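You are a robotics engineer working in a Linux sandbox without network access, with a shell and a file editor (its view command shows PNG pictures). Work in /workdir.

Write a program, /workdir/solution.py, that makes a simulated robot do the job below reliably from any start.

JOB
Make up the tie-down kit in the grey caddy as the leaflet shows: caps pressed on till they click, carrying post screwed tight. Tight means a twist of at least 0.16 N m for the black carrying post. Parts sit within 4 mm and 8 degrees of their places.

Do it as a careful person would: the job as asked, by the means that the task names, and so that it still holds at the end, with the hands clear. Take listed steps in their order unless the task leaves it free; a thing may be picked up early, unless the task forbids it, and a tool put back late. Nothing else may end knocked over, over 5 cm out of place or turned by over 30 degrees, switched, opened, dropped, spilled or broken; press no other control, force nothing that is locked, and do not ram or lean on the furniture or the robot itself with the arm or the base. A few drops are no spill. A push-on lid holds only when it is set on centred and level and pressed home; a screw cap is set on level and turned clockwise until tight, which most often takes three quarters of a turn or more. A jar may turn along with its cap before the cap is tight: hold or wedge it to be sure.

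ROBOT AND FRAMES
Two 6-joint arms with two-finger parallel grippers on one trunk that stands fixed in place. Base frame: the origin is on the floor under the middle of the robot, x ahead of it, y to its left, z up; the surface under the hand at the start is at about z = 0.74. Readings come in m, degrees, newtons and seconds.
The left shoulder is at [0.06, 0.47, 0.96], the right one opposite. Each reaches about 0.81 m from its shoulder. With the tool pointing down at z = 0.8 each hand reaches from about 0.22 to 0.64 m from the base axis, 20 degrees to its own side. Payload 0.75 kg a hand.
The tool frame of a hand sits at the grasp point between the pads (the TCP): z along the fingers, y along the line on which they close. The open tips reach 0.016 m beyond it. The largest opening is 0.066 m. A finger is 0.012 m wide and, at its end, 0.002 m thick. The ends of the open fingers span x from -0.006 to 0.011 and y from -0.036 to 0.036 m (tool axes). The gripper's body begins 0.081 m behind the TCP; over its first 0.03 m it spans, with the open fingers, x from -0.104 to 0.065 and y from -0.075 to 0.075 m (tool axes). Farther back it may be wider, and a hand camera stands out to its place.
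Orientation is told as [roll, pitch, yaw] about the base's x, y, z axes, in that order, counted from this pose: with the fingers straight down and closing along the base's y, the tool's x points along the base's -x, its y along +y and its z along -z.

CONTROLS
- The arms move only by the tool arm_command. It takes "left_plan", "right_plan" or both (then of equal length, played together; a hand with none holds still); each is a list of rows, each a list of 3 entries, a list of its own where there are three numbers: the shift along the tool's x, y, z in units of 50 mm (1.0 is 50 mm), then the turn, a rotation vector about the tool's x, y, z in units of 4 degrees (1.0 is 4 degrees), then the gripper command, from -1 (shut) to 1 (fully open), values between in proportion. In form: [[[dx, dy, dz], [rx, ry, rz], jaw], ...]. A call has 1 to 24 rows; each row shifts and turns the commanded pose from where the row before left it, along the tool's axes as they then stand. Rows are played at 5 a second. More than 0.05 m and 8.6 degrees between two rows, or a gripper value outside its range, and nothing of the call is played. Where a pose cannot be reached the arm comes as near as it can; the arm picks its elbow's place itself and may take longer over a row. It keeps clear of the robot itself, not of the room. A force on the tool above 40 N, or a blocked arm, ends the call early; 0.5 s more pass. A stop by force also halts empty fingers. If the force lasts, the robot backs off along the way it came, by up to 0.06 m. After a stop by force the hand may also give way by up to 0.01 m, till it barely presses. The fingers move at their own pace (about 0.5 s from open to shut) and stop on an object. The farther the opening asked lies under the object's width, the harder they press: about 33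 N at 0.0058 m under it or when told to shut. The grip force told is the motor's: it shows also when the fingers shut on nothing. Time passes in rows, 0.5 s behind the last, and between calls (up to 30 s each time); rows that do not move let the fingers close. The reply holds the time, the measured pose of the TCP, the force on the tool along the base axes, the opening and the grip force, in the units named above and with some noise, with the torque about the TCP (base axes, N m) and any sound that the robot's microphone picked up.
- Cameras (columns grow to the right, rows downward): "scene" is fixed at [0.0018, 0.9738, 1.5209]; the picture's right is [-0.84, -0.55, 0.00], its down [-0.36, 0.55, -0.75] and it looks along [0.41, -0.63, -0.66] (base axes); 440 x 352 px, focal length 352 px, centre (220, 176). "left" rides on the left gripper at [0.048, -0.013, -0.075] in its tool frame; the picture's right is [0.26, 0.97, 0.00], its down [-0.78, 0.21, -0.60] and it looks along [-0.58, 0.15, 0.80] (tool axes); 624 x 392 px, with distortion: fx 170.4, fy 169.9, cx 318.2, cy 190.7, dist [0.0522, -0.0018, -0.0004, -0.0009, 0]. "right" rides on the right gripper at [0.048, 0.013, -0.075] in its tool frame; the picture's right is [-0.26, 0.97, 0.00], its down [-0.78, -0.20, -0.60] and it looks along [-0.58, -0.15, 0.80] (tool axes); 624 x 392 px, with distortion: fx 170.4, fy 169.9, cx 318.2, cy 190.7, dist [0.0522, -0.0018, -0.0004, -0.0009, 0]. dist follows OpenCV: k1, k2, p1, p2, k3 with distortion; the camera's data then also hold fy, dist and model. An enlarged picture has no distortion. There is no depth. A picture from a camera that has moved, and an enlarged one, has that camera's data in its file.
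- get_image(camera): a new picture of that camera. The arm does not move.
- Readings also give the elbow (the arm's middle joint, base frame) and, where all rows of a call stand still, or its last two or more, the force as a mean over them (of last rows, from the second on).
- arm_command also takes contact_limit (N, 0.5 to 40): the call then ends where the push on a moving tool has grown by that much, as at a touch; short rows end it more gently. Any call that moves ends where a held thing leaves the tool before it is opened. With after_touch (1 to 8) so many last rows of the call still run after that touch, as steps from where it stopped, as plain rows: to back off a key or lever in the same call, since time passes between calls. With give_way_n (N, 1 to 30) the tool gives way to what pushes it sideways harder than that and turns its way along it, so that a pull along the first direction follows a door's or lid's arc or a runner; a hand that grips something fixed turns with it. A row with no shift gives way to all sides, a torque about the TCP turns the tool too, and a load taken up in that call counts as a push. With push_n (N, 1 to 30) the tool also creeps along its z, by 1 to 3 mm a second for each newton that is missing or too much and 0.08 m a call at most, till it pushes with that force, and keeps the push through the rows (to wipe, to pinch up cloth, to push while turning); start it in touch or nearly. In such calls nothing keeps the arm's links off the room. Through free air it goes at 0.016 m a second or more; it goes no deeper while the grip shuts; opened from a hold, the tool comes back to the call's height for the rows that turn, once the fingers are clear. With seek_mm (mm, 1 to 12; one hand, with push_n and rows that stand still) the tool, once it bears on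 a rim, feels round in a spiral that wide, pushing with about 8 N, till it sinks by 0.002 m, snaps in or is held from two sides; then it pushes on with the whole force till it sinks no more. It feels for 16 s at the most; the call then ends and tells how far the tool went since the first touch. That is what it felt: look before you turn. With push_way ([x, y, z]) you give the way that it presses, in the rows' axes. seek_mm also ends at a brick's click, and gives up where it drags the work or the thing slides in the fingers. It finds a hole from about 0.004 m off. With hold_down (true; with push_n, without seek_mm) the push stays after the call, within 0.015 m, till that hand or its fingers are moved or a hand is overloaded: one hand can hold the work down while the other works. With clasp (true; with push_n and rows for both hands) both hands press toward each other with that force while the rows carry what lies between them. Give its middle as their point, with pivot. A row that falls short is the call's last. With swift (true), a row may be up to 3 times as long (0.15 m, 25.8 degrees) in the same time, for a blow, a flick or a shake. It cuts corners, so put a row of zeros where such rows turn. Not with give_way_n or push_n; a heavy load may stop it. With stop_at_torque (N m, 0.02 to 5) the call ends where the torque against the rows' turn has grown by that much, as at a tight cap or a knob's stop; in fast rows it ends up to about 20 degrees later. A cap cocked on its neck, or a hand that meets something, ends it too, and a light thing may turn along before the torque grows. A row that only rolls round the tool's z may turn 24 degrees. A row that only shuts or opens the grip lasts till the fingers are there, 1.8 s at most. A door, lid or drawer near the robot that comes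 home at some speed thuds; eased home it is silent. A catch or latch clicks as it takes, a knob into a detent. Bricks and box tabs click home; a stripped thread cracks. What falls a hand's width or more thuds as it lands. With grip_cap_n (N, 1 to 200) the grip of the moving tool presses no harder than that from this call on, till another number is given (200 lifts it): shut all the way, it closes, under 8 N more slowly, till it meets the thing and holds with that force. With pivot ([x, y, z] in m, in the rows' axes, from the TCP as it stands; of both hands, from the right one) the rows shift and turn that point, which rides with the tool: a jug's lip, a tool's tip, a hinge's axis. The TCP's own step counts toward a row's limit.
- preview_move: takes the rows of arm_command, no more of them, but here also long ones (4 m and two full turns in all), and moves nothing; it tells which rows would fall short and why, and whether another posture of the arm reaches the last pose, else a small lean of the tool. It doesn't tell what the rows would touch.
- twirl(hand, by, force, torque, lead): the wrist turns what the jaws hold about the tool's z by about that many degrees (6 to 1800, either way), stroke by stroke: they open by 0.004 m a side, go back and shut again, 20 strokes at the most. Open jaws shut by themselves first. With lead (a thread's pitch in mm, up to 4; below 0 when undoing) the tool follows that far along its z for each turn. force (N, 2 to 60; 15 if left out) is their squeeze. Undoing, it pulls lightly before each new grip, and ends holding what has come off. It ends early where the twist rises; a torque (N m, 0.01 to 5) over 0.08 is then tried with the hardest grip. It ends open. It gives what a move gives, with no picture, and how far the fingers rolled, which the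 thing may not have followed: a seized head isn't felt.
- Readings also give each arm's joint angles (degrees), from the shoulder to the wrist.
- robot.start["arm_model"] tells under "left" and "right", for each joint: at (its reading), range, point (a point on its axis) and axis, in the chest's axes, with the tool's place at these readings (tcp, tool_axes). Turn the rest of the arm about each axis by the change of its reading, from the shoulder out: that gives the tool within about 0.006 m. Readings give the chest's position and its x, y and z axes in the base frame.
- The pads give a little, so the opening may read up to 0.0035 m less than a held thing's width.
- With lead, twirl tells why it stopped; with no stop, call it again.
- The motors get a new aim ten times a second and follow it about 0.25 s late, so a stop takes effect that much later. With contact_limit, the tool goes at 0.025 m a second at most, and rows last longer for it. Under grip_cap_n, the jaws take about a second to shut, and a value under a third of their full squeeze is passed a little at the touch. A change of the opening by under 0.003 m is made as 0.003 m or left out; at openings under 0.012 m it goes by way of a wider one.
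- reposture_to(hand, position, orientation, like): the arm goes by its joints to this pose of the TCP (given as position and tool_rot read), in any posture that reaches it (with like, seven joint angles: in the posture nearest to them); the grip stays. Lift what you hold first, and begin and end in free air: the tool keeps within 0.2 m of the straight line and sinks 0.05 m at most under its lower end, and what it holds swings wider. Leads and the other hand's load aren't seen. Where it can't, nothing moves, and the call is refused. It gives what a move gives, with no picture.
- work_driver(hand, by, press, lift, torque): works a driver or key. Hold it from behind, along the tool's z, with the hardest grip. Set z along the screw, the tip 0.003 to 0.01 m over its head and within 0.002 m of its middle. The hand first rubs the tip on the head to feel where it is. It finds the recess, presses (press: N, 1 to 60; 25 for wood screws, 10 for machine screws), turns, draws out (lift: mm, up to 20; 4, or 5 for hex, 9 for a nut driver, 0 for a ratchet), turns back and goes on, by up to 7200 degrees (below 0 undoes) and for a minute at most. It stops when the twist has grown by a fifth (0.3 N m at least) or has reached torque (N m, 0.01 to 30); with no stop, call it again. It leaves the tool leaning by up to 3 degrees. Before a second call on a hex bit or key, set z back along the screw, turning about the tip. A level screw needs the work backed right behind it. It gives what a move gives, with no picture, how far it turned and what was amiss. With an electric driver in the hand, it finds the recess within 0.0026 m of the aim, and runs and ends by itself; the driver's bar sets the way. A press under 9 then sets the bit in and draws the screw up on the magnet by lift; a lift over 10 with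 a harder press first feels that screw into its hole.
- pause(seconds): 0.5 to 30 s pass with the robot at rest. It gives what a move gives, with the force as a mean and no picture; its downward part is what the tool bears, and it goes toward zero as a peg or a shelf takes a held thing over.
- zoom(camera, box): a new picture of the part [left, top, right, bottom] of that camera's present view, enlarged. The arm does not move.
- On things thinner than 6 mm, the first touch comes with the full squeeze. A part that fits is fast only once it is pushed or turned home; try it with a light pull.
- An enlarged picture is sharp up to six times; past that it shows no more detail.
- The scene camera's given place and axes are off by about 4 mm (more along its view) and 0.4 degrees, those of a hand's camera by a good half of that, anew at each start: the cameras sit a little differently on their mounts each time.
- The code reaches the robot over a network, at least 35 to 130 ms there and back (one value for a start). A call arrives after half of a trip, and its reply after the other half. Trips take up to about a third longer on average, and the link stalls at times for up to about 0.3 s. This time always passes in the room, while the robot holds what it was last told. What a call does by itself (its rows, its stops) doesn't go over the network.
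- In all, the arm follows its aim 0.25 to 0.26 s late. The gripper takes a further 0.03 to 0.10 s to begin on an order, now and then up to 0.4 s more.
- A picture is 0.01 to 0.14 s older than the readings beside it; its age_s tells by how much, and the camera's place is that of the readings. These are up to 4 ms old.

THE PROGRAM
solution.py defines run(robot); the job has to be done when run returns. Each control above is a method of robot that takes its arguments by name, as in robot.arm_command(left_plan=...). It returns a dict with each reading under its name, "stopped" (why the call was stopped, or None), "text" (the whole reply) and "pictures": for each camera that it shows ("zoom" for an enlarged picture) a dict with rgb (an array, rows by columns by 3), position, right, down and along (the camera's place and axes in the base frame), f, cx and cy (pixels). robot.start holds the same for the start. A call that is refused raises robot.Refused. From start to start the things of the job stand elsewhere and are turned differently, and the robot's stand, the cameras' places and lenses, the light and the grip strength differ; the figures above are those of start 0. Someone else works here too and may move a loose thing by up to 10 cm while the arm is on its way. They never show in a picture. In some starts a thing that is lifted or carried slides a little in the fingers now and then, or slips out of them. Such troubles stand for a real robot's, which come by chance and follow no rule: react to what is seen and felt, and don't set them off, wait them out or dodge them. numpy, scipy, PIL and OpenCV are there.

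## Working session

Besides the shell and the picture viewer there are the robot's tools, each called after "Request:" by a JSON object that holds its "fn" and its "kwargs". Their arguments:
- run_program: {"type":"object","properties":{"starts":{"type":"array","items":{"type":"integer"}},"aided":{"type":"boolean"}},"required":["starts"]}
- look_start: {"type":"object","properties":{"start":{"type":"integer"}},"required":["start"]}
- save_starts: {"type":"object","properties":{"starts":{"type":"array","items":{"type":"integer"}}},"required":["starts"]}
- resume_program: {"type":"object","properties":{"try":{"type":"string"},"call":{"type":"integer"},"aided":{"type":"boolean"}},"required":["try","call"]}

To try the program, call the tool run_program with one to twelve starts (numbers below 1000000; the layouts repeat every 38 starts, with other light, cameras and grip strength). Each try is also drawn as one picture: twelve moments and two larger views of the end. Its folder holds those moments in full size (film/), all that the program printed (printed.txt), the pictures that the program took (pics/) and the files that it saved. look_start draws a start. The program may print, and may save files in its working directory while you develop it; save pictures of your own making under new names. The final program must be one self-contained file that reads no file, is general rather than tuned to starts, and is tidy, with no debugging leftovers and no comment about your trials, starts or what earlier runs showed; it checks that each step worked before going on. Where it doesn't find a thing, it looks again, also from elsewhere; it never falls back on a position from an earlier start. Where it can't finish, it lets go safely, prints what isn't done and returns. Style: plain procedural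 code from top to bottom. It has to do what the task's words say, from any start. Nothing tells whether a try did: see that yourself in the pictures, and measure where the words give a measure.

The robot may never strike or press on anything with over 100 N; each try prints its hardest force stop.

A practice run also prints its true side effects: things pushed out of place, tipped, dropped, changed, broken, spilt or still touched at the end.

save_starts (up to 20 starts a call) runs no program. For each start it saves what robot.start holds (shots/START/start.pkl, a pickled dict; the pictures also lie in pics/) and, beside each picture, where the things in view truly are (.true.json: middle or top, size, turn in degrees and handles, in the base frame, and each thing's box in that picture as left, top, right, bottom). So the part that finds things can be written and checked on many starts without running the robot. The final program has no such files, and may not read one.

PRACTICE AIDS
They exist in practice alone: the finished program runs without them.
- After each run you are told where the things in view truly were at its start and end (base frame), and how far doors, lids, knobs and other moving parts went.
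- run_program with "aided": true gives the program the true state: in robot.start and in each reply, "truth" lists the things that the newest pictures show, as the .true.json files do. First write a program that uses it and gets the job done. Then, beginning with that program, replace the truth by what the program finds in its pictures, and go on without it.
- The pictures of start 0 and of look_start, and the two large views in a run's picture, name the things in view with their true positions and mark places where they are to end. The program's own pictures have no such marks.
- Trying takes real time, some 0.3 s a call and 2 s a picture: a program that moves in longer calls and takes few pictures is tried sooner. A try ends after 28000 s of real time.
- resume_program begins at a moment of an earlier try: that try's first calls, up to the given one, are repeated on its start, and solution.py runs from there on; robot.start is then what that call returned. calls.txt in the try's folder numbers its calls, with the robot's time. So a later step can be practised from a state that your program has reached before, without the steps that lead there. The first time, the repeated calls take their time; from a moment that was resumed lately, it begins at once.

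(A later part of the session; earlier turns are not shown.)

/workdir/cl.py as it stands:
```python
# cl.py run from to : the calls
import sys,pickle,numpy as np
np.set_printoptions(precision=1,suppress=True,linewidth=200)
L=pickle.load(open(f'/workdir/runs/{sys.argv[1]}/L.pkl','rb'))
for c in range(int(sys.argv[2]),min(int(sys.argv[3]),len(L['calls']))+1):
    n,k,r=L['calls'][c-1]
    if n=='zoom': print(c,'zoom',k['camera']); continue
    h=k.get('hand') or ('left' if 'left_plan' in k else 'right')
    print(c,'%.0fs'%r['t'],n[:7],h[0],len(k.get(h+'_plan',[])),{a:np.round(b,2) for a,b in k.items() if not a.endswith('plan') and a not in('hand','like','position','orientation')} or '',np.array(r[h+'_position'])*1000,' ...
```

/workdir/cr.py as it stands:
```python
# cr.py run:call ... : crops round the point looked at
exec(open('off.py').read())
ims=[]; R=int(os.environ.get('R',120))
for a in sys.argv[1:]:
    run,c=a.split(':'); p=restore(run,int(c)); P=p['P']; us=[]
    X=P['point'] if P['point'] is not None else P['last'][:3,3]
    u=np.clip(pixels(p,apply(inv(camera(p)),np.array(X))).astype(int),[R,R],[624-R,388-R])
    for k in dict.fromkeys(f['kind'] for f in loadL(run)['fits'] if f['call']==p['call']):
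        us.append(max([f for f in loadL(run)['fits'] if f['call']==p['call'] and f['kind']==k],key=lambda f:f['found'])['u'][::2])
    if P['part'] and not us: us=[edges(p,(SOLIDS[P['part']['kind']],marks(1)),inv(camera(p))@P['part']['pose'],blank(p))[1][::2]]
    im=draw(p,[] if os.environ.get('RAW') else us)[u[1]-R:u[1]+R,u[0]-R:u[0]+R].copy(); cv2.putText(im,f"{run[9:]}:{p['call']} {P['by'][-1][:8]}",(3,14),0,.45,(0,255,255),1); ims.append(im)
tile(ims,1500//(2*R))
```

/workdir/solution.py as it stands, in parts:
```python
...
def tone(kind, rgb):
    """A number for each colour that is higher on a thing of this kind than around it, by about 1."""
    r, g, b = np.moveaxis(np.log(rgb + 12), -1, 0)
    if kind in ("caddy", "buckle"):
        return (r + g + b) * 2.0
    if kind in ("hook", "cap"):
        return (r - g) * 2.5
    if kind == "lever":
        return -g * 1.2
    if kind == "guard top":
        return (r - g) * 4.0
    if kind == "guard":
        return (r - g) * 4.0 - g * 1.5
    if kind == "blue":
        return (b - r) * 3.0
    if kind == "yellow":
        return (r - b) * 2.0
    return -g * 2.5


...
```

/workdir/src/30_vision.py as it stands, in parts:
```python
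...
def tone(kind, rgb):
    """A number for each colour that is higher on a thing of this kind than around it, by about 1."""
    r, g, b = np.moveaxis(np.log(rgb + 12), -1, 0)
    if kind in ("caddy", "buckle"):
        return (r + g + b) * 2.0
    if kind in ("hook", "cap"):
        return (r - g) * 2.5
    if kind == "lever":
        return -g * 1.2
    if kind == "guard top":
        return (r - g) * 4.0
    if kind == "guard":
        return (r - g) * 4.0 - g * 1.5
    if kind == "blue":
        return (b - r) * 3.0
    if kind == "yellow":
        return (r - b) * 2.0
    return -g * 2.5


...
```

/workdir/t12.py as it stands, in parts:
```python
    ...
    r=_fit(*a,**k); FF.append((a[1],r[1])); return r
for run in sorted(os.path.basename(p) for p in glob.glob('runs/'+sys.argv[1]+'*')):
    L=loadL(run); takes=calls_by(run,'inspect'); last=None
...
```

```bash
cd /workdir; sed -i "s#glob.glob('runs/'+sys.argv\[1\]+'\*')#glob.glob('runs/'+sys.argv[1]+'*') if not p.endswith(('021_start1','021_start37'))#" t12.py; python3 t12.py 021 guard -v | tail -22; R=150 python3 cr.py 021_start0:944 021_start0:846 021_start0:863 021_start0:955 021_start21:844
```

```text
0 944 first [-3.9 -0.1  1.6] f0.54 0.80 moved tilt 0 20
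on_seat wrong 0 846 False 1.0 mm 0.23
12 643  [-2.5 -2.3  1. ] f0.89 0.89  tilt 3 2
12 674  [-3.8 -1.4 -3.6] f0.59 0.91 moved tilt 1 7
12 677  [ 2.1 -2.2  3.1] f0.50 0.98 moved tilt 1 12
12 700  [-2.1 -2.4 -1.2] f0.84 0.84  tilt 2 2
29 626  [-5.2 -1.5  3.2] f0.81 0.81  tilt 1 0
first 26 mean [-0.9 -0.3 -0.4] sd [1.1 0.7 2. ] found [0.54, 0.76, 0.82] moved 1.0 tilt err rms 4.0
later 54 mean [-1.3 -0.4  0.2] sd [1.3 1.  1.7] found [0.5, 0.72, 0.81] moved 4.0 tilt err rms 1.9
on_seat found, seated: [0.23, 0.51, 0.76] not: []
```

View /workdir/v/a.png

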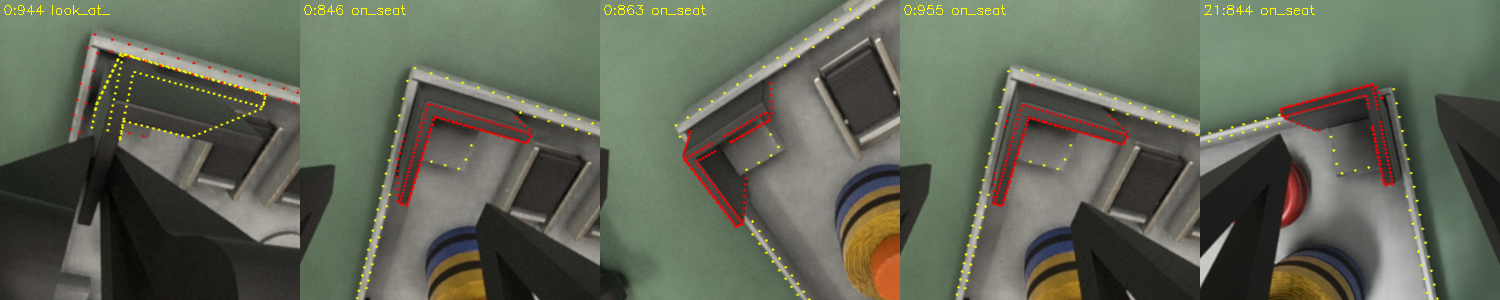

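```bash
cd /workdir; cp solution.py /tmp/sol0.py; for t in "(r - g) * 4.0 - g * 3.0" "(r - g) * 8.0 - g * 3.0" "(r - g) * 2.0 - g * 4.5" "(r - g) * 12.0 - g * 3.0"; do sed "s/return (r - g) \* 4.0 - g \* 1.5/return $t/" /tmp/sol0.py > solution.py; echo "$t"; python3 t12.py 021 guard | tail -3; done; cp /tmp/sol0.py solution.py
```

```text
(r - g) * 4.0 - g * 3.0
first 26 mean [-0.9 -0.3 -0.4] sd [1.1 0.7 2. ] found [0.54, 0.76, 0.82] moved 1.0 tilt err rms 4.0
later 54 mean [-1.3 -0.4  0.2] sd [1.3 1.  1.7] found [0.5, 0.72, 0.81] moved 4.0 tilt err rms 1.9
on_seat found, seated: [0.23, 0.51, 0.76] not: []
(r - g) * 8.0 - g * 3.0
first 26 mean [-0.9 -0.3 -0.4] sd [1.1 0.7 2. ] found [0.54, 0.76, 0.82] moved 1.0 tilt err rms 4.0
later 54 mean [-1.3 -0.4  0.2] sd [1.3 1.  1.7] found [0.5, 0.72, 0.81] moved 4.0 tilt err rms 1.9
on_seat found, seated: [0.23, 0.51, 0.76] not: []
(r - g) * 2.0 - g * 4.5
first 26 mean [-0.9 -0.3 -0.4] sd [1.1 0.7 2. ] found [0.54, 0.76, 0.82] moved 1.0 tilt err rms 4.0
later 54 mean [-1.3 -0.4  0.2] sd [1.3 1.  1.7] found [0.5, 0.72, 0.81] moved 4.0 tilt err rms 1.9
on_seat found, seated: [0.23, 0.51, 0.76] not: []
(r - g) * 12.0 - g * 3.0
first 26 mean [-0.9 -0.3 -0.4] sd [1.1 0.7 2. ] found [0.54, 0.76, 0.82] moved 1.0 tilt err rms 4.0
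later 54 mean [-1.3 -0.4  0.2] sd [1.3 1.  1.7] found [0.5, 0.72, 0.81] moved 4.0 tilt err rms 1.9
on_seat found, seated: [0.23, 0.51, 0.76] not: []
```

```bash
cd /workdir; for k in buckle hook; do python3 t12.py 021 $k -v | tail -22; done
```

```text
0 110  [-1.1 -0.8  2.2] f0.80 0.80  tilt 8 2
0 297  [ 1.9 -0.9 -0.4] f0.66 0.92 moved tilt 1 9
on_seat wrong 0 245 True 51.9 mm 0.72
on_seat wrong 12 244 True 51.0 mm 0.80
17 153  [-0.4 -0.6  0.4] f0.72 0.91 moved tilt 2 7
on_seat wrong 17 200 True 53.0 mm 0.87
on_seat wrong 21 151 True 404.1 mm 0.70
on_seat wrong 25 178 True 50.9 mm 0.71
29 129  [ 1.5 -0.  -1.4] f0.55 0.85 moved tilt 1 8
29 132  [ 4.3  0.5 -2.3] f0.84 0.84  tilt 1 8
29 135  [ 3.8  0.7 -1.9] f0.80 0.80  tilt 10 3
29 143  [ 1.   1.3 -3. ] f0.65 0.78  tilt 8 2
29 146  [ 2.8  0.5 -1.1] f0.68 0.78  tilt 8 2
29 149  [ 3.6  0.8 -1.7] f0.72 0.86  tilt 9 3
29 158  [ 3.5  2.1 -4. ] f0.90 0.90  tilt 5 3
29 161  [ 5.1  1.2 -2.7] f0.84 0.84  tilt 5 2
29 164  [ 3.9  0.8 -2.2] f0.83 0.83  tilt 8 5
29 172  [ 4.4  0.4 -3. ] f0.75 0.85  tilt 5 4
on_seat wrong 29 297 True 51.1 mm 0.81
first 19 mean [ 0.2 -0.1 -1.7] sd [1.  0.5 2.2] found [0.56, 0.73, 0.77] moved 2.0 tilt err rms 2.2
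later 33 mean [ 1.3  0.1 -1.4] sd [1.7 0.8 1.5] found [0.63, 0.7, 0.8] moved 3.0 tilt err rms 3.7
on_seat found, seated: [0.72, 0.79, 0.84] not: [0.72, 0.8, 0.87, 0.7, 0.71, 0.81]
17 288  [ 0.  -0.1  0.4] f0.91 0.91  tilt 7 1
17 463  [-0.5 -5.2  3.2] f0.52 0.56  tilt 15 4
17 466  [ 0.8 -4.8  2.8] f0.55 0.66  tilt 15 4
17 469  [ 1.3 -5.   2.7] f0.55 0.66  tilt 11 0
17 476  [-1.7 -4.1  1.9] f0.67 0.74  tilt 3 1
17 479  [ 0.  -4.5  2.4] f0.68 0.70  tilt 3 1
17 486  [-3.6 -5.3 11.7] f0.42 0.56  tilt 18 0
17 571  [ 0.3  0.3 -0.6] f0.67 0.76  tilt 8 1
17 574  [ 0.1 -0.9  0.6] f0.79 0.79  tilt 8 1
17 580  [ 0.  -0.1  0.6] f0.68 0.82  tilt 8 1
17 583  [-0.5 -1.3  1.4] f0.79 0.79  tilt 8 0
17 590  [-0.3 -0.7 -0.1] f0.61 0.77 moved tilt 9 4
17 593  [-0.1 -0.1  0.3] f0.80 0.80  tilt 9 4
25 347  [-0.   0.   0.6] f0.77 0.77  tilt 7 1
first 29 mean [-0.2 -0.2 -0.9] sd [0.8 0.6 0.7] found [0.82, 0.91, 0.93] moved 0.0 tilt err rms 0.5
later 67 mean [-0.2 -0.6 -0.1] sd [0.8 1.5 1.9] found [0.53, 0.81, 0.87] moved 5.0 tilt err rms 4.0
on_seat found, seated: [0.78, 0.81, 0.92] not: []
```

```bash
cd /workdir; cp src/30_vision.py /tmp/v0.py; for t in "(r - g) * 4.0 - g * 3.0" "(r - g) * 8.0 - g * 3.0" "(r - g) * 2.0 - g * 4.5" "(r - g) * 12.0 - g * 3.0"; do sed "s/return (r - g) \* 4.0 - g \* 1.5/return $t/" /tmp/v0.py > src/30_vision.py; echo "$t"; python3 t12.py 021 guard | tail -3; done; cp /tmp/v0.py src/30_vision.py; R=125 python3 cr.py 021_start29:123 021_start29:129 021_start29:172 021_start0:565 021_start0:572 021_start0:592 021_start25:580 021_start25:641 021_start17:349 021_start17:364 021_start21:378 021_start21:385; python3 cl.py 021_start25 581 600 | cut -c1-140
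```

```text
(r - g) * 4.0 - g * 3.0
first 26 mean [-0.8 -0.3 -0.6] sd [0.9 0.7 2.2] found [0.62, 0.78, 0.85] moved 0.0 tilt err rms 1.0
later 54 mean [-1.3 -0.3 -0. ] sd [1.2 1.  1.7] found [0.61, 0.78, 0.86] moved 2.0 tilt err rms 1.1
on_seat found, seated: [0.27, 0.56, 0.83] not: []
(r - g) * 8.0 - g * 3.0
first 26 mean [-0.8 -0.3 -0.6] sd [0.9 0.7 2.2] found [0.61, 0.78, 0.85] moved 0.0 tilt err rms 1.0
later 54 mean [-1.3 -0.3 -0. ] sd [1.2 1.  1.6] found [0.62, 0.78, 0.86] moved 2.0 tilt err rms 1.1
on_seat found, seated: [0.46, 0.52, 0.85] not: []
(r - g) * 2.0 - g * 4.5
first 26 mean [-0.9 -0.3 -0.4] sd [1.  0.7 2. ] found [0.55, 0.78, 0.85] moved 1.0 tilt err rms 1.3
later 54 mean [-1.  -0.4 -0. ] sd [1.5 1.  1.7] found [0.67, 0.81, 0.87] moved 0.0 tilt err rms 1.6
on_seat found, seated: [0.3, 0.6, 0.85] not: []
(r - g) * 12.0 - g * 3.0
first 26 mean [-0.9 -0.3 -0.5] sd [1.  0.7 2.1] found [0.65, 0.78, 0.85] moved 0.0 tilt err rms 1.0
later 54 mean [-1.3 -0.3  0. ] sd [1.2 1.  1.6] found [0.62, 0.78, 0.86] moved 2.0 tilt err rms 0.7
on_seat found, seated: [0.47, 0.59, 0.91] not: []
581 869s arm_com l 7  [444.9 -46.4 850.9] F [1.2, -0.3, 1.5] Tz 0.01 gap 0.0 23.7 
582 870s arm_com l 3  [444.6 -44.4 834.9] F [-2.0, 1.0, 2.1] Tz 0.02 gap 0.0 23.2 
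583 871s arm_com l 2  [445.6 -46.8 832.9] F [-4.5, 4.1, 1.4] Tz 0.04 gap 0.0 23.6 
584 872s arm_com l 2 {'contact_limit': np.int64(12)} [446.9 -47.4 832.2] F [0.2, -1.3, 6.4] Tz 0.01 gap 0.0 23.3 
585 874s arm_com l 10 {'push_n': np.int64(20), 'push_way': array([0.3, 0. , 0.9])} [450.8 -51.8 830.5] F [-0.9, 2.3, 21.1] Tz 0.01 gap 0.0 2
586 875s repostu l 0  [450.8 -52.  830.7] F [-3.5, 4.9, 13.4] Tz 0.02 gap 0.0 23.5 
587 878s arm_com l 10 {'push_n': np.int64(30), 'push_way': array([0.4, 0. , 0.9])} [460.2 -62.5 819.1] F [2.9, -1.2, 21.3] Tz 0.01 gap 0.0 2
588 879s repostu l 0  [460.3 -62.9 818.9] F [1.1, -0.9, 7.3] Tz 0.06 gap 0.0 24.1 
589 881s arm_com l 7  [444.8 -48.  861.6] F [1.3, -2.0, -3.1] Tz 0.02 gap 0.0 23.5 
590 882s arm_com l 2  [445.2 -48.5 867. ] F [3.7, -4.2, -1.0] Tz -0.01 gap 50.0 0.1 
591 zoom left
592 884s arm_com l 6  [447.5 -47.3 854.6] F [6.6, -10.1, 0.2] Tz 0.03 gap 0.0 23.4 
593 886s arm_com l 4  [447.4 -47.6 837.6] F [1.8, 0.2, 2.1] Tz 0.02 gap 0.0 23.7 
594 888s arm_com l 3 {'contact_limit': np.int64(12)} [447.1 -48.  831.8] F [4.9, -7.1, 2.7] Tz 0.04 gap 0.0 23.3 stopped in row 3 (left hand
595 889s repostu l 0  [447.2 -48.  831.7] F [-1.7, 1.8, 7.7] Tz -0.01 gap 0.0 23.7 
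596 892s arm_com l 10 {'push_n': np.int64(20), 'push_way': array([0.3, 0. , 1. ])} [449.3 -50.6 830.8] F [-4.3, 6.6, 17.1] Tz 0.0 gap 0.0 23
597 893s repostu l 0  [449.2 -50.6 830.9] F [-4.4, 4.3, 12.1] Tz 0.01 gap 0.0 24.1 
598 895s arm_com l 10 {'push_n': np.int64(30), 'push_way': array([0.3, 0. , 0.9])} [455.1 -58.1 829.2] F [-2.0, 2.1, 27.9] Tz 0.03 gap 0.0 2
599 896s repostu l 0  [454.9 -58.2 829.7] F [-0.3, 0.9, 11.2] Tz 0.03 gap 0.0 23.2 
600 898s arm_com l 5  [446.7 -48.4 861.1] F [-5.7, 8.9, -0.1] Tz -0.01 gap 0.0 23.4 
```

View /workdir/v/a.png

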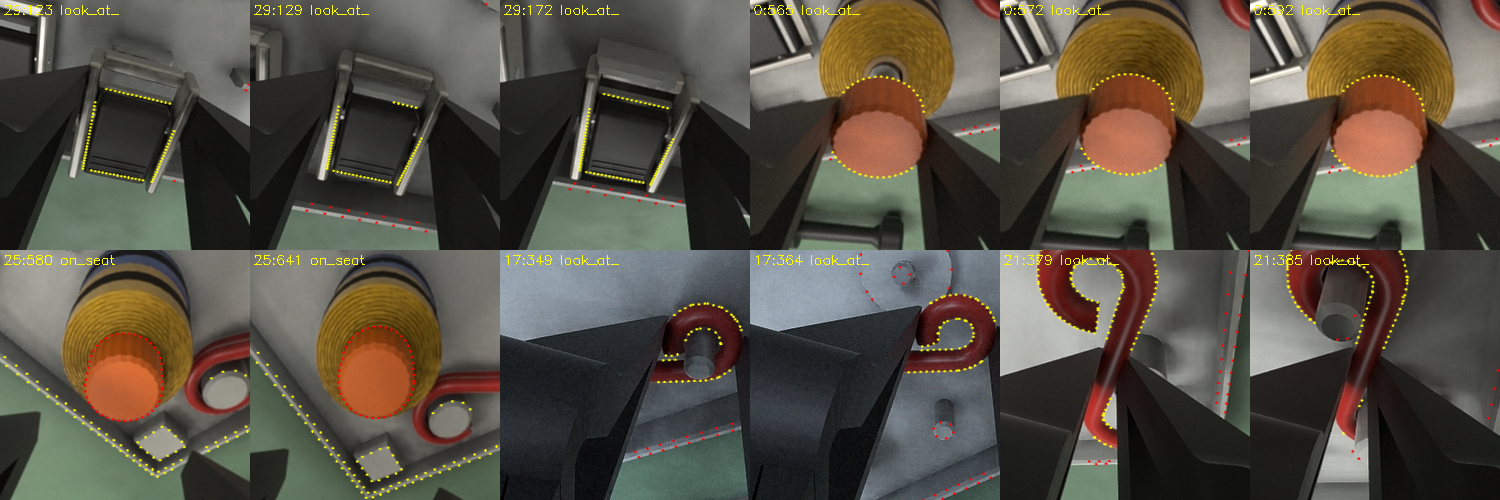

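```bash
cd /workdir && wc -l src/*.py && cat src/10_geom.py src/20_models.py src/30_vision.py
```

```text
   93 src/10_geom.py
  128 src/20_models.py
  165 src/30_vision.py
  182 src/40_arm.py
  474 src/50_see.py
  212 src/60_plan.py
  182 src/70_do.py
  130 src/75_take.py
  201 src/80_put.py
  113 src/90_run.py
 1880 total
"""Make up the tie-down kit in the grey caddy, in the order of the leaflet.

Lengths are metres and angles radians; a pose is a 4 x 4 matrix. The hand
cameras are matched against edge models of the caddy and of the parts. That
corrects the arms' readings, and it shows where a held part is over its seat.
"""
from contextlib import suppress
from functools import cache

import cv2
import numpy as np
from scipy.spatial.transform import Rotation

MM = 0.001
DEG = np.pi / 180
TABLE = 0.74
OPEN = 0.066
HANDS = ("left", "right")
SIDE = {"left": 1, "right": -1}
inv = np.linalg.inv
norm = np.linalg.norm


# ---------------------------------------------------------------- poses

def shift(x, y, z):
    T = np.eye(4)
    T[:3, 3] = x, y, z
    return T


def spin(axis, angle):
    """A turn about the x (0), y (1) or z (2) axis; an array of angles gives an array of poses."""
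    T = np.tile(np.eye(4), np.shape(angle) + (1, 1))
    i, j = (axis + 1) % 3, (axis + 2) % 3
    T[..., i, i] = T[..., j, j] = np.cos(angle)
    T[..., j, i] = np.sin(angle)
    T[..., i, j] = -np.sin(angle)
    return T


def flat(x, y, z, yaw):
    return shift(x, y, z) @ spin(2, yaw)


def raised(T, height):
    return shift(0, 0, height) @ T


def nudge(d):
    """The pose of a shift and a rotation vector."""
    T = shift(*d[:3])
    T[:3, :3] = cv2.Rodrigues(np.array(d[3:], float))[0]
    return T


def offset(A, B):
    """The shift and the rotation vector that lead from pose A to pose B, in A's axes."""
    D = inv(A) @ B
    return np.r_[D[:3, 3], Rotation.from_matrix(D[:3, :3]).as_rotvec()]


def adjoint(T):
    """Carries a small motion given in the frame T over into the frame that T is given in."""
    A = np.zeros((6, 6))
    A[:3, :3] = A[3:, 3:] = T[:3, :3]
    A[:3, 3:] = np.cross(T[:3, 3], T[:3, :3].T).T
    return A


def apply(T, points):
    return points @ T[:3, :3].T + T[:3, 3]


def placed(poses, points):
    return points @ np.swapaxes(poses[..., :3, :3], -1, -2) + poses[..., None, :3, 3]


def apart(A, B):
    return norm(A[:2, 3] - B[:2, 3])


def wrap(angle):
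    return (angle + np.pi) % (2 * np.pi) - np.pi


def spread(mm, degrees):
    """Six standard deviations, of a shift and of a turn."""
    return np.r_[np.ones(3) * mm * MM, np.ones(3) * degrees * DEG]


DOWN = spin(1, np.pi)

# ---------------------------------------------------------------- shapes (drawn in mm)

def ring(x, y, z, r, n=32, phase=0.0):
    a = np.arange(n) * 2 * np.pi / n + phase
    return np.stack([x + r * np.cos(a), y + r * np.sin(a), np.full(n, z)], 1) * MM


def rect(x, y, z, half_x, half_y):
    return np.array([[x + i * half_x, y + j * half_y, z] for i, j in ((-1, -1), (1, -1), (1, 1), (-1, 1))]) * MM


def prism(top, foot=0.0):
    return np.vstack([top, top * [1, 1, 0] + [0, 0, foot * MM]])


def lathe(profile, n=40, phase=0.0):
    return np.vstack([ring(0, 0, z, r, n, phase) for z, r in profile])


def marks(step, on_top=(), round_side=(), strokes=()):
    """Points on edges, their directions and the way they face; the pattern's own tone lies to their left.

    Loops are closed and face up or outward; a stroke is given by its two ends and the way it faces.
    """
    strokes = [np.array(stroke) * MM for stroke in strokes]
    for n, loop in enumerate([*on_top, *round_side]):
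        strokes += [(a, b, [0, 0, 1] if n < len(on_top) else (a + b) * [1, 1, 0]) for a, b in zip(loop, np.roll(loop, -1, 0))]
    found = []
    for a, b, facing in strokes:
        count = max(1, round(norm(b - a) / (step * MM)))
        found += [(a + (b - a) * (i + 0.5) / count, (b - a) / norm(b - a), facing / norm(facing)) for i in range(count)]
    return np.array(found).reshape(-1, 3, 3).transpose(1, 0, 2)


def hook_solids():
    """A wire that runs round the small eye, along the bar and round the big loop."""
    eye = np.linspace(343 * DEG, np.pi / 2 - BAR_ANGLE, 14)
    loop = np.linspace(-np.pi / 2 - BAR_ANGLE, 117 * DEG, 16)
    around = np.arange(12) * np.pi / 6
    cuts = []
    for x, r, angles, sign in ((-34, 10, eye, 1), (25.5, 18, loop, -1)):
        for a in angles:
            reach = r + sign * 3.9 * np.cos(around)
            cuts.append(np.stack([x + reach * np.cos(a), reach * np.sin(a), 4 + 3.9 * np.sin(around)], 1) * MM)
    return [np.vstack(pair) for pair in zip(cuts, cuts[1:])]


def guard_strokes():
    """A guard's side looks dark only from well in front. Then its foot is the outline, else its top."""
    foot = np.array([(21, 21, 0), (-21, 21, 0), (-21, 17, 0), (17, 17, 0), (17, -21, 0), (21, -21, 0)])
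    strokes = []
    for a, b in zip(foot, np.roll(foot, -1, 0)):
        outward = np.cross(b - a, [0, 0, 1]) / norm(b - a)
        strokes += [(a + [0, 0, 44.6], b + [0, 0, 44.6], [0, 0, 0.45] - outward), (a, b, outward - [0, 0, 0.06])]
    return strokes


def finger_solids(gap):
    """Both fingers in the tool frame: first the two tips, then their roots."""
    cuts = [(15.5, -1, 9, 0, 1.2), (-27, -15.8, 17.8, 4, 19.4), (-42, -22, 27, 5, 27), (-68, -17, 24, 5, 27)]
    return [np.array([(x, side * (gap / MM / 2 + y), z) for z, x0, x1, y0, y1 in piece
                      for x in (x0, x1) for y in (y0, y1)]) * MM
            for piece in (cuts[:2], cuts[1:]) for side in (-1, 1)]


BAR_ANGLE = np.arcsin(28 / 59.5)
FLOOR = 8
CORNERS = ((1, 1), (-1, 1), (-1, -1), (1, -1))
RIBS = (-78, -26, 26, 78)
POST_LENGTH = 102
RIM = 25.4
RIBS_AND_PEGS = ([rect(x, -47, 22, 10.6, 1.2) for x in RIBS]
                 + [ring(x - 33.9, 62, 28, 4.6, 12) for x in (-54, 54)]
                 + [ring(x + 25.5, 62, 27.4, 12.4, 24) for x in (-54, 54)])
CADDY_TOPS = (RIBS_AND_PEGS + [rect(136 * i, 76 * j, 22.5, 12.6, 12.6) for i, j in CORNERS]
              + [ring(x, 0, 69.2, 3.7, 12) for x in (-95, 95)] + [ring(0, 0, 12, 17.8), ring(0, 0, 24.4, 3, 8)])
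SPINDLES = [ring(x, 0, 59, 5.7, 12) for x in (-95, 95)]
CADDY_WALLS = [rect(158 * i, 0, RIM, 2, 100) for i in (-1, 1)] + [rect(0, 98 * j, RIM, 160, 2) for j in (-1, 1)]
GUARD_TOPS = rect(0, 18.7, 45, 20.5, 1.8), rect(18.7, 0, 45, 1.8, 20.5)
COIL = [lathe([(0, 26.6), (0.5, 27), (24.3, 27), (24.8, 26.6)])]
SOLIDS = {
    "caddy": [prism(top) for top in CADDY_TOPS + SPINDLES + CADDY_WALLS + [rect(0, 0, FLOOR, 160, 100)]],
    "buckle": [prism(rect(0, 0, 14, 17, 23))],
    "lever": [prism(rect(0, -4, 12.5, 13, 17), 4)],
    "hook": hook_solids(),
    "blue": COIL,
    "yellow": COIL,
    "cap": [lathe([(0, 15), (14.5, 15)])],
    "guard": [np.vstack([prism(rect(0, 19, 44.3, 21, 2)), GUARD_TOPS[0]]), np.vstack([prism(rect(19, 0, 44.3, 2, 21)), GUARD_TOPS[1]])],
    "guard top": [prism(top, 44.6) for top in GUARD_TOPS],
    "post": [lathe([(0, 17.6), (5.2, 17.6)]), lathe([(5, 8.2), (75, 8)], 20), lathe([(75, 8), (81.5, 12.3)], 20),
             lathe([(81, 15), (83, 19.8), (98, 19.8), (POST_LENGTH, 15.8)], 8, np.pi / 8)],
}

POINTS = {kind: np.vstack(solids) for kind, solids in SOLIDS.items()}
MIDDLES = {kind: (points.min(0) + points.max(0)) / 2 for kind, points in POINTS.items()}

# What is matched against pictures: the outline of some solids, and marked edges.
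PATTERNS = {kind: (solids, marks(1)) for kind, solids in SOLIDS.items()}
PATTERNS["caddy"] = [], marks(3.5, CADDY_TOPS + [rect(0, 0, RIM, 160.2, 100.2), rect(0, 0, RIM, 155.9, 95.9)[::-1]])
PATTERNS["buckle"] = [], marks(1.5, [rect(x, 0, 13.7, 1.7, 22.8) for x in (-15.1, 15.1)] + [rect(0, 20.4, 6.5, 12, 2.1)])
PATTERNS["lever"] = [], marks(0.7, strokes=[
    ((13.1, -20, 13.7), (13.1, 11, 13.7), (0, 0, 1)), ((-13.1, 11, 13.7), (-13.1, -20, 13.7), (0, 0, 1)),
    ((11, 12.7, 12.5), (-11, 12.7, 12.5), (0, -1, 0)), ((-11, -21, 4), (11, -21, 4), (0, -1, 0.3)),
    ((-11, -21, 12.5), (11, -21, 12.5), (0, 1, 0)), ((11, 10.3, 5.5), (-11, 10.3, 5.5), (0, 1, 0.3))])
PATTERNS["guard"] = [], marks(0.6, strokes=guard_strokes())
PATTERNS["finger"] = finger_solids(OPEN)[:2], marks(1)
PATTERNS["blue"] = PATTERNS["yellow"] = COIL, marks(
    1.2, [ring(0, 0, 25, 9.1, 64)[::-1]], [ring(0, 0, 17.2, 27.2, 64)[::-1], ring(0, 0, 9.8, 27.2, 64)])
CADDY_POINTS = PATTERNS["caddy"][1][0]

# How each kind may lie on the table (the first is the way it goes in), and the turns that leave it the same.
LYING_POST = shift(-POST_LENGTH / 2 * MM, 0, 18 * MM) @ spin(1, np.pi / 2)
RESTS = {kind: [np.eye(4)] for kind in SOLIDS}
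RESTS["post"].append(LYING_POST)
ROUND = ("blue", "yellow", "cap")
PLAIN = ("buckle", "guard", "post")
TIPPING = {"buckle": 55, "hook": 65, "blue": 48, "yellow": 48, "cap": 45, "guard": 14, "post": 12}

# The leaflet's steps: each part and its place in the caddy's frame.
SEATS = ([("buckle", flat(x * MM, -62 * MM, FLOOR * MM, 0)) for x in RIBS]
         + [("hook", flat(x * MM, 62 * MM, (FLOOR + z) * MM, 0)) for z in (0, 8) for x in (-54, 54)]
         + [(kind, flat(x * MM, 0, (FLOOR + z) * MM, 0))
            for kind, z in (("blue", 0), ("yellow", 25), ("cap", 50)) for x in (-95, 95)]
         + [("guard", flat(133.5 * i * MM, 73.5 * j * MM, FLOOR * MM, n * np.pi / 2))
            for n, (i, j) in enumerate(CORNERS)]
         + [("post", flat(0, 0, 14.5 * MM, 0))])

# ---------------------------------------------------------------- fitting a shape to a picture

def pixels(pic, X):
    """Where points given in the camera's frame show in the picture."""
    return X[..., :2] / np.maximum(X[..., 2:], 0.002) * pic["f"] + [pic["cx"] - 0.5, pic["cy"] - 0.5]


def sample(image, u):
    """The image's values at an array of places."""
    places = u.reshape(-1, u.shape[-2], 2).astype(np.float32)
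    values = cv2.remap(image, places[..., 0], places[..., 1], cv2.INTER_LINEAR, borderMode=cv2.BORDER_REPLICATE)
    return values.reshape(u.shape[:-1] + image.shape[2:])


def tone(kind, rgb):
    """A number for each colour that is higher on a thing of this kind than around it, by about 1."""
    r, g, b = np.moveaxis(np.log(rgb + 12), -1, 0)
    if kind in ("caddy", "buckle"):
        return (r + g + b) * 2.0
    if kind in ("hook", "cap"):
        return (r - g) * 2.5
    if kind == "lever":
        return -g * 1.2
    if kind == "guard top":
        return (r - g) * 4.0
    if kind == "guard":
        return (r - g) * 4.0 - g * 1.5
    if kind == "blue":
        return (b - r) * 3.0
    if kind == "yellow":
        return (r - b) * 2.0
    return -g * 2.5


def blank(pic):
    return np.zeros(pic["rgb"].shape[:2], np.uint8)


def paint(pic, mask, solids, T):
    """Adds the shadow that solids at the pose T (camera frame) throw in the picture to a mask."""
    for solid in solids:
        X = apply(T, solid)
        if X[:, 2].max() > 0.01:
            hull = cv2.convexHull(np.clip(pixels(pic, X), -8000, 8000).astype(np.float32))
            cv2.fillConvexPoly(mask, np.round(hull * 8).astype(np.int32), 1, shift=3)
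    return mask


def grown(mask, by):
    return cv2.dilate(mask, cv2.getStructuringElement(cv2.MORPH_ELLIPSE, (2 * by + 1, 2 * by + 1)))


def outline(pic, solids, T, step):
    """Points on the outline of the solids as the camera sees them, and their outward normals."""
    points, normals, hulls = [], [], []
    for solid in solids:
        X = apply(T, solid)
        u = pixels(pic, X)
        a = cv2.convexHull(u.astype(np.float32), returnPoints=False)[:, 0]
        b = np.roll(a, -1)
        length = norm(u[b] - u[a], axis=1) + 1e-9
        n = (u[b] - u[a])[:, ::-1] * [1, -1] / length[:, None]
        hulls.append((n, (n * u[a]).sum(1)))
        run = np.r_[0, np.cumsum(length)]
        at = np.arange(step / 2, min(run[-1], 4000), step)
        e = np.searchsorted(run, at) - 1
        t = (at - run[e]) / length[e]
        t = t * X[a[e], 2] / (t * X[a[e], 2] + (1 - t) * X[b[e], 2])
        points.append(solid[a[e]] + (solid[b[e]] - solid[a[e]]) * t[:, None])
        normals.append(n[e])
    points, normals = np.vstack(points), np.vstack(normals)
    beside = pixels(pic, apply(T, points)) + 1.5 * normals
    free = np.all([(beside @ n.T - c).max(1) > 0 for n, c in hulls], 0)
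    return points[free], normals[free]


def edges(pic, pattern, T, cover):
    """The edge points of a pattern that are in plain view: model points, pixels and normals."""
    solids, marked = pattern
    sight = inv(T)[:3, 3] - marked[0]
    points, ways, _ = marked[:, (sight * marked[2]).sum(1) > 0.2 * norm(sight, axis=1)]
    n = (pixels(pic, apply(T, points + ways * 1e-4)) - pixels(pic, apply(T, points)))[:, ::-1] * [-1, 1]
    n /= norm(n, axis=1)[:, None] + 1e-12
    if solids:
        points, n = map(np.vstack, zip((points, n), outline(pic, solids, T, 3.0)))
    u = pixels(pic, apply(T, points))
    rows, columns = cover.shape
    ok = (u > 3).all(1) & (u < [columns - 4, rows - 4]).all(1) & (apply(T, points)[:, 2] > 0.02)
    ok[ok] = cover[tuple(np.round(u[ok, ::-1]).astype(int).T)] == 0
    return points[ok], u[ok], n[ok]


def edge_peaks(pic, kind, u, n, reach):
    """Along each normal, the offsets that were tried and how much each looks like this kind's edge."""
    s = np.arange(-reach - 2, reach + 2.01, 0.5)
    colour = sample(pic["smooth"], u[:, None] + n[:, None] * s[:, None])
    slope = norm(colour[:, 2:] - colour[:, :-2], axis=2)
    before, here, after = slope[:, 2:-4], slope[:, 3:-3], slope[:, 4:-2]
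    level = tone(kind, colour)
    contrast = np.clip(level[:, 1:-7] - level[:, 7:-1], 0, 1)
    peak = (here >= before) & (here > after) & (contrast > 0.2)
    between = 0.25 * (after - before) / np.maximum(2 * here - before - after, 1e-6)
    return s[4:-4] + np.clip(between, -0.25, 0.25), contrast * peak * np.minimum(here / 12, 1)


def fit(pic, kind, T, cover, sigma, reaches=(6, 4, 2.5, 2), frame=np.eye(4), pattern=None):
    """Refines a pose (camera frame) on the picture's edges.

    sigma says how far the pose may stray, along and about the axes of frame (model frame).
    Returns the pose, the share of the visible edge that was found, and the information matrix.
    """
    start, bias = T, 0.0
    prior = np.zeros((7, 7))
    prior[:6, :6] = adjoint(inv(frame)) / sigma[:, None]
    prior[6, 6] = 1 / 0.3
    for reach in reaches:
        points, u, n = edges(pic, pattern or PATTERNS[kind], T, cover)
        if len(points) < 15:
            return T, 0.0, np.zeros((6, 6))
        s, strength = edge_peaks(pic, kind, u, n, reach)
        pull = 0.3 * min(1, np.sqrt(150 / len(points))) * 2 / max(reach, 2) / 0.3
        for width in reach * np.array([0.7, 0.5, 0.35, 0.3]):
            X = apply(T, points)
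            miss = s - ((pixels(pic, X) - u) * n).sum(1)[:, None] - bias
            share = strength * np.exp(-0.5 * (miss / width) ** 2)
            weight = share.sum(1) / (share.sum(1) + 0.25) * strength.max(1)
            error = (share * miss).sum(1) / (share.sum(1) + 1e-9)
            g = np.c_[n, -(n * X[:, :2]).sum(1) / X[:, 2]] * (pic["f"] / X[:, 2:]) @ T[:3, :3]
            J = np.c_[g, np.cross(points, g), np.ones(len(g))]
            info = J.T @ (J * (weight * pull ** 2)[:, None])
            strayed = np.r_[offset(start, T), bias]
            d = np.linalg.solve(info + prior.T @ prior, J.T @ (error * weight) * pull ** 2 - prior.T @ prior @ strayed)
            T, bias = T @ nudge(d[:6]), bias + d[6]
    found = np.minimum(1, 2 * (strength * (np.abs(miss) < 1)).max(1)).mean()
    return T, found, info[:6, :6]


def grid(step, *spans):
    """Shifts on a grid; each span is a direction with the least and the most way along it."""
    ways = np.meshgrid(*[np.arange(least, most + step / 2, step) for _, least, most in spans])
    return sum(way.reshape(-1, 1) * span[0] for way, span in zip(ways, spans))


def scan(pic, kind, poses, shifts, cover, blur):
    """Gives each pose the shift (camera frame) that lays its edges best on the picture's; returns them, the best first."""
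    level = cv2.GaussianBlur(tone(kind, pic["smooth"]), (0, 0), blur) * blur
    slopes = np.dstack(np.gradient(level)[::-1]) * (cover == 0)[..., None]
    slopes = cv2.copyMakeBorder(slopes.astype(np.float32), 1, 1, 1, 1, cv2.BORDER_CONSTANT)
    results = []
    for T in poses:
        points, _, n = edges(pic, PATTERNS[kind], T, blank(pic))
        some = slice(None, None, len(n) // 200 + 1)
        scores = np.zeros(1)
        if len(n):
            u = pixels(pic, apply(T, points[some]) + shifts[:, None])
            scores = np.clip(-(sample(slopes, u + 1) * n[some]).sum(2), -0.15, 0.22).sum(1) / (len(n[some]) + 10)
        results.append((scores.max(), shift(*shifts[scores.argmax()]) @ T))
    return [T for _, T in sorted(results, key=lambda result: -result[0])]


def rays(pic, u):
    """The lines of sight through pixels, in the camera's frame."""
    xy = (u + 0.5 - [pic["cx"], pic["cy"]]) / pic["f"]
    return np.concatenate([xy, np.ones(xy.shape[:-1] + (1,))], -1)
```

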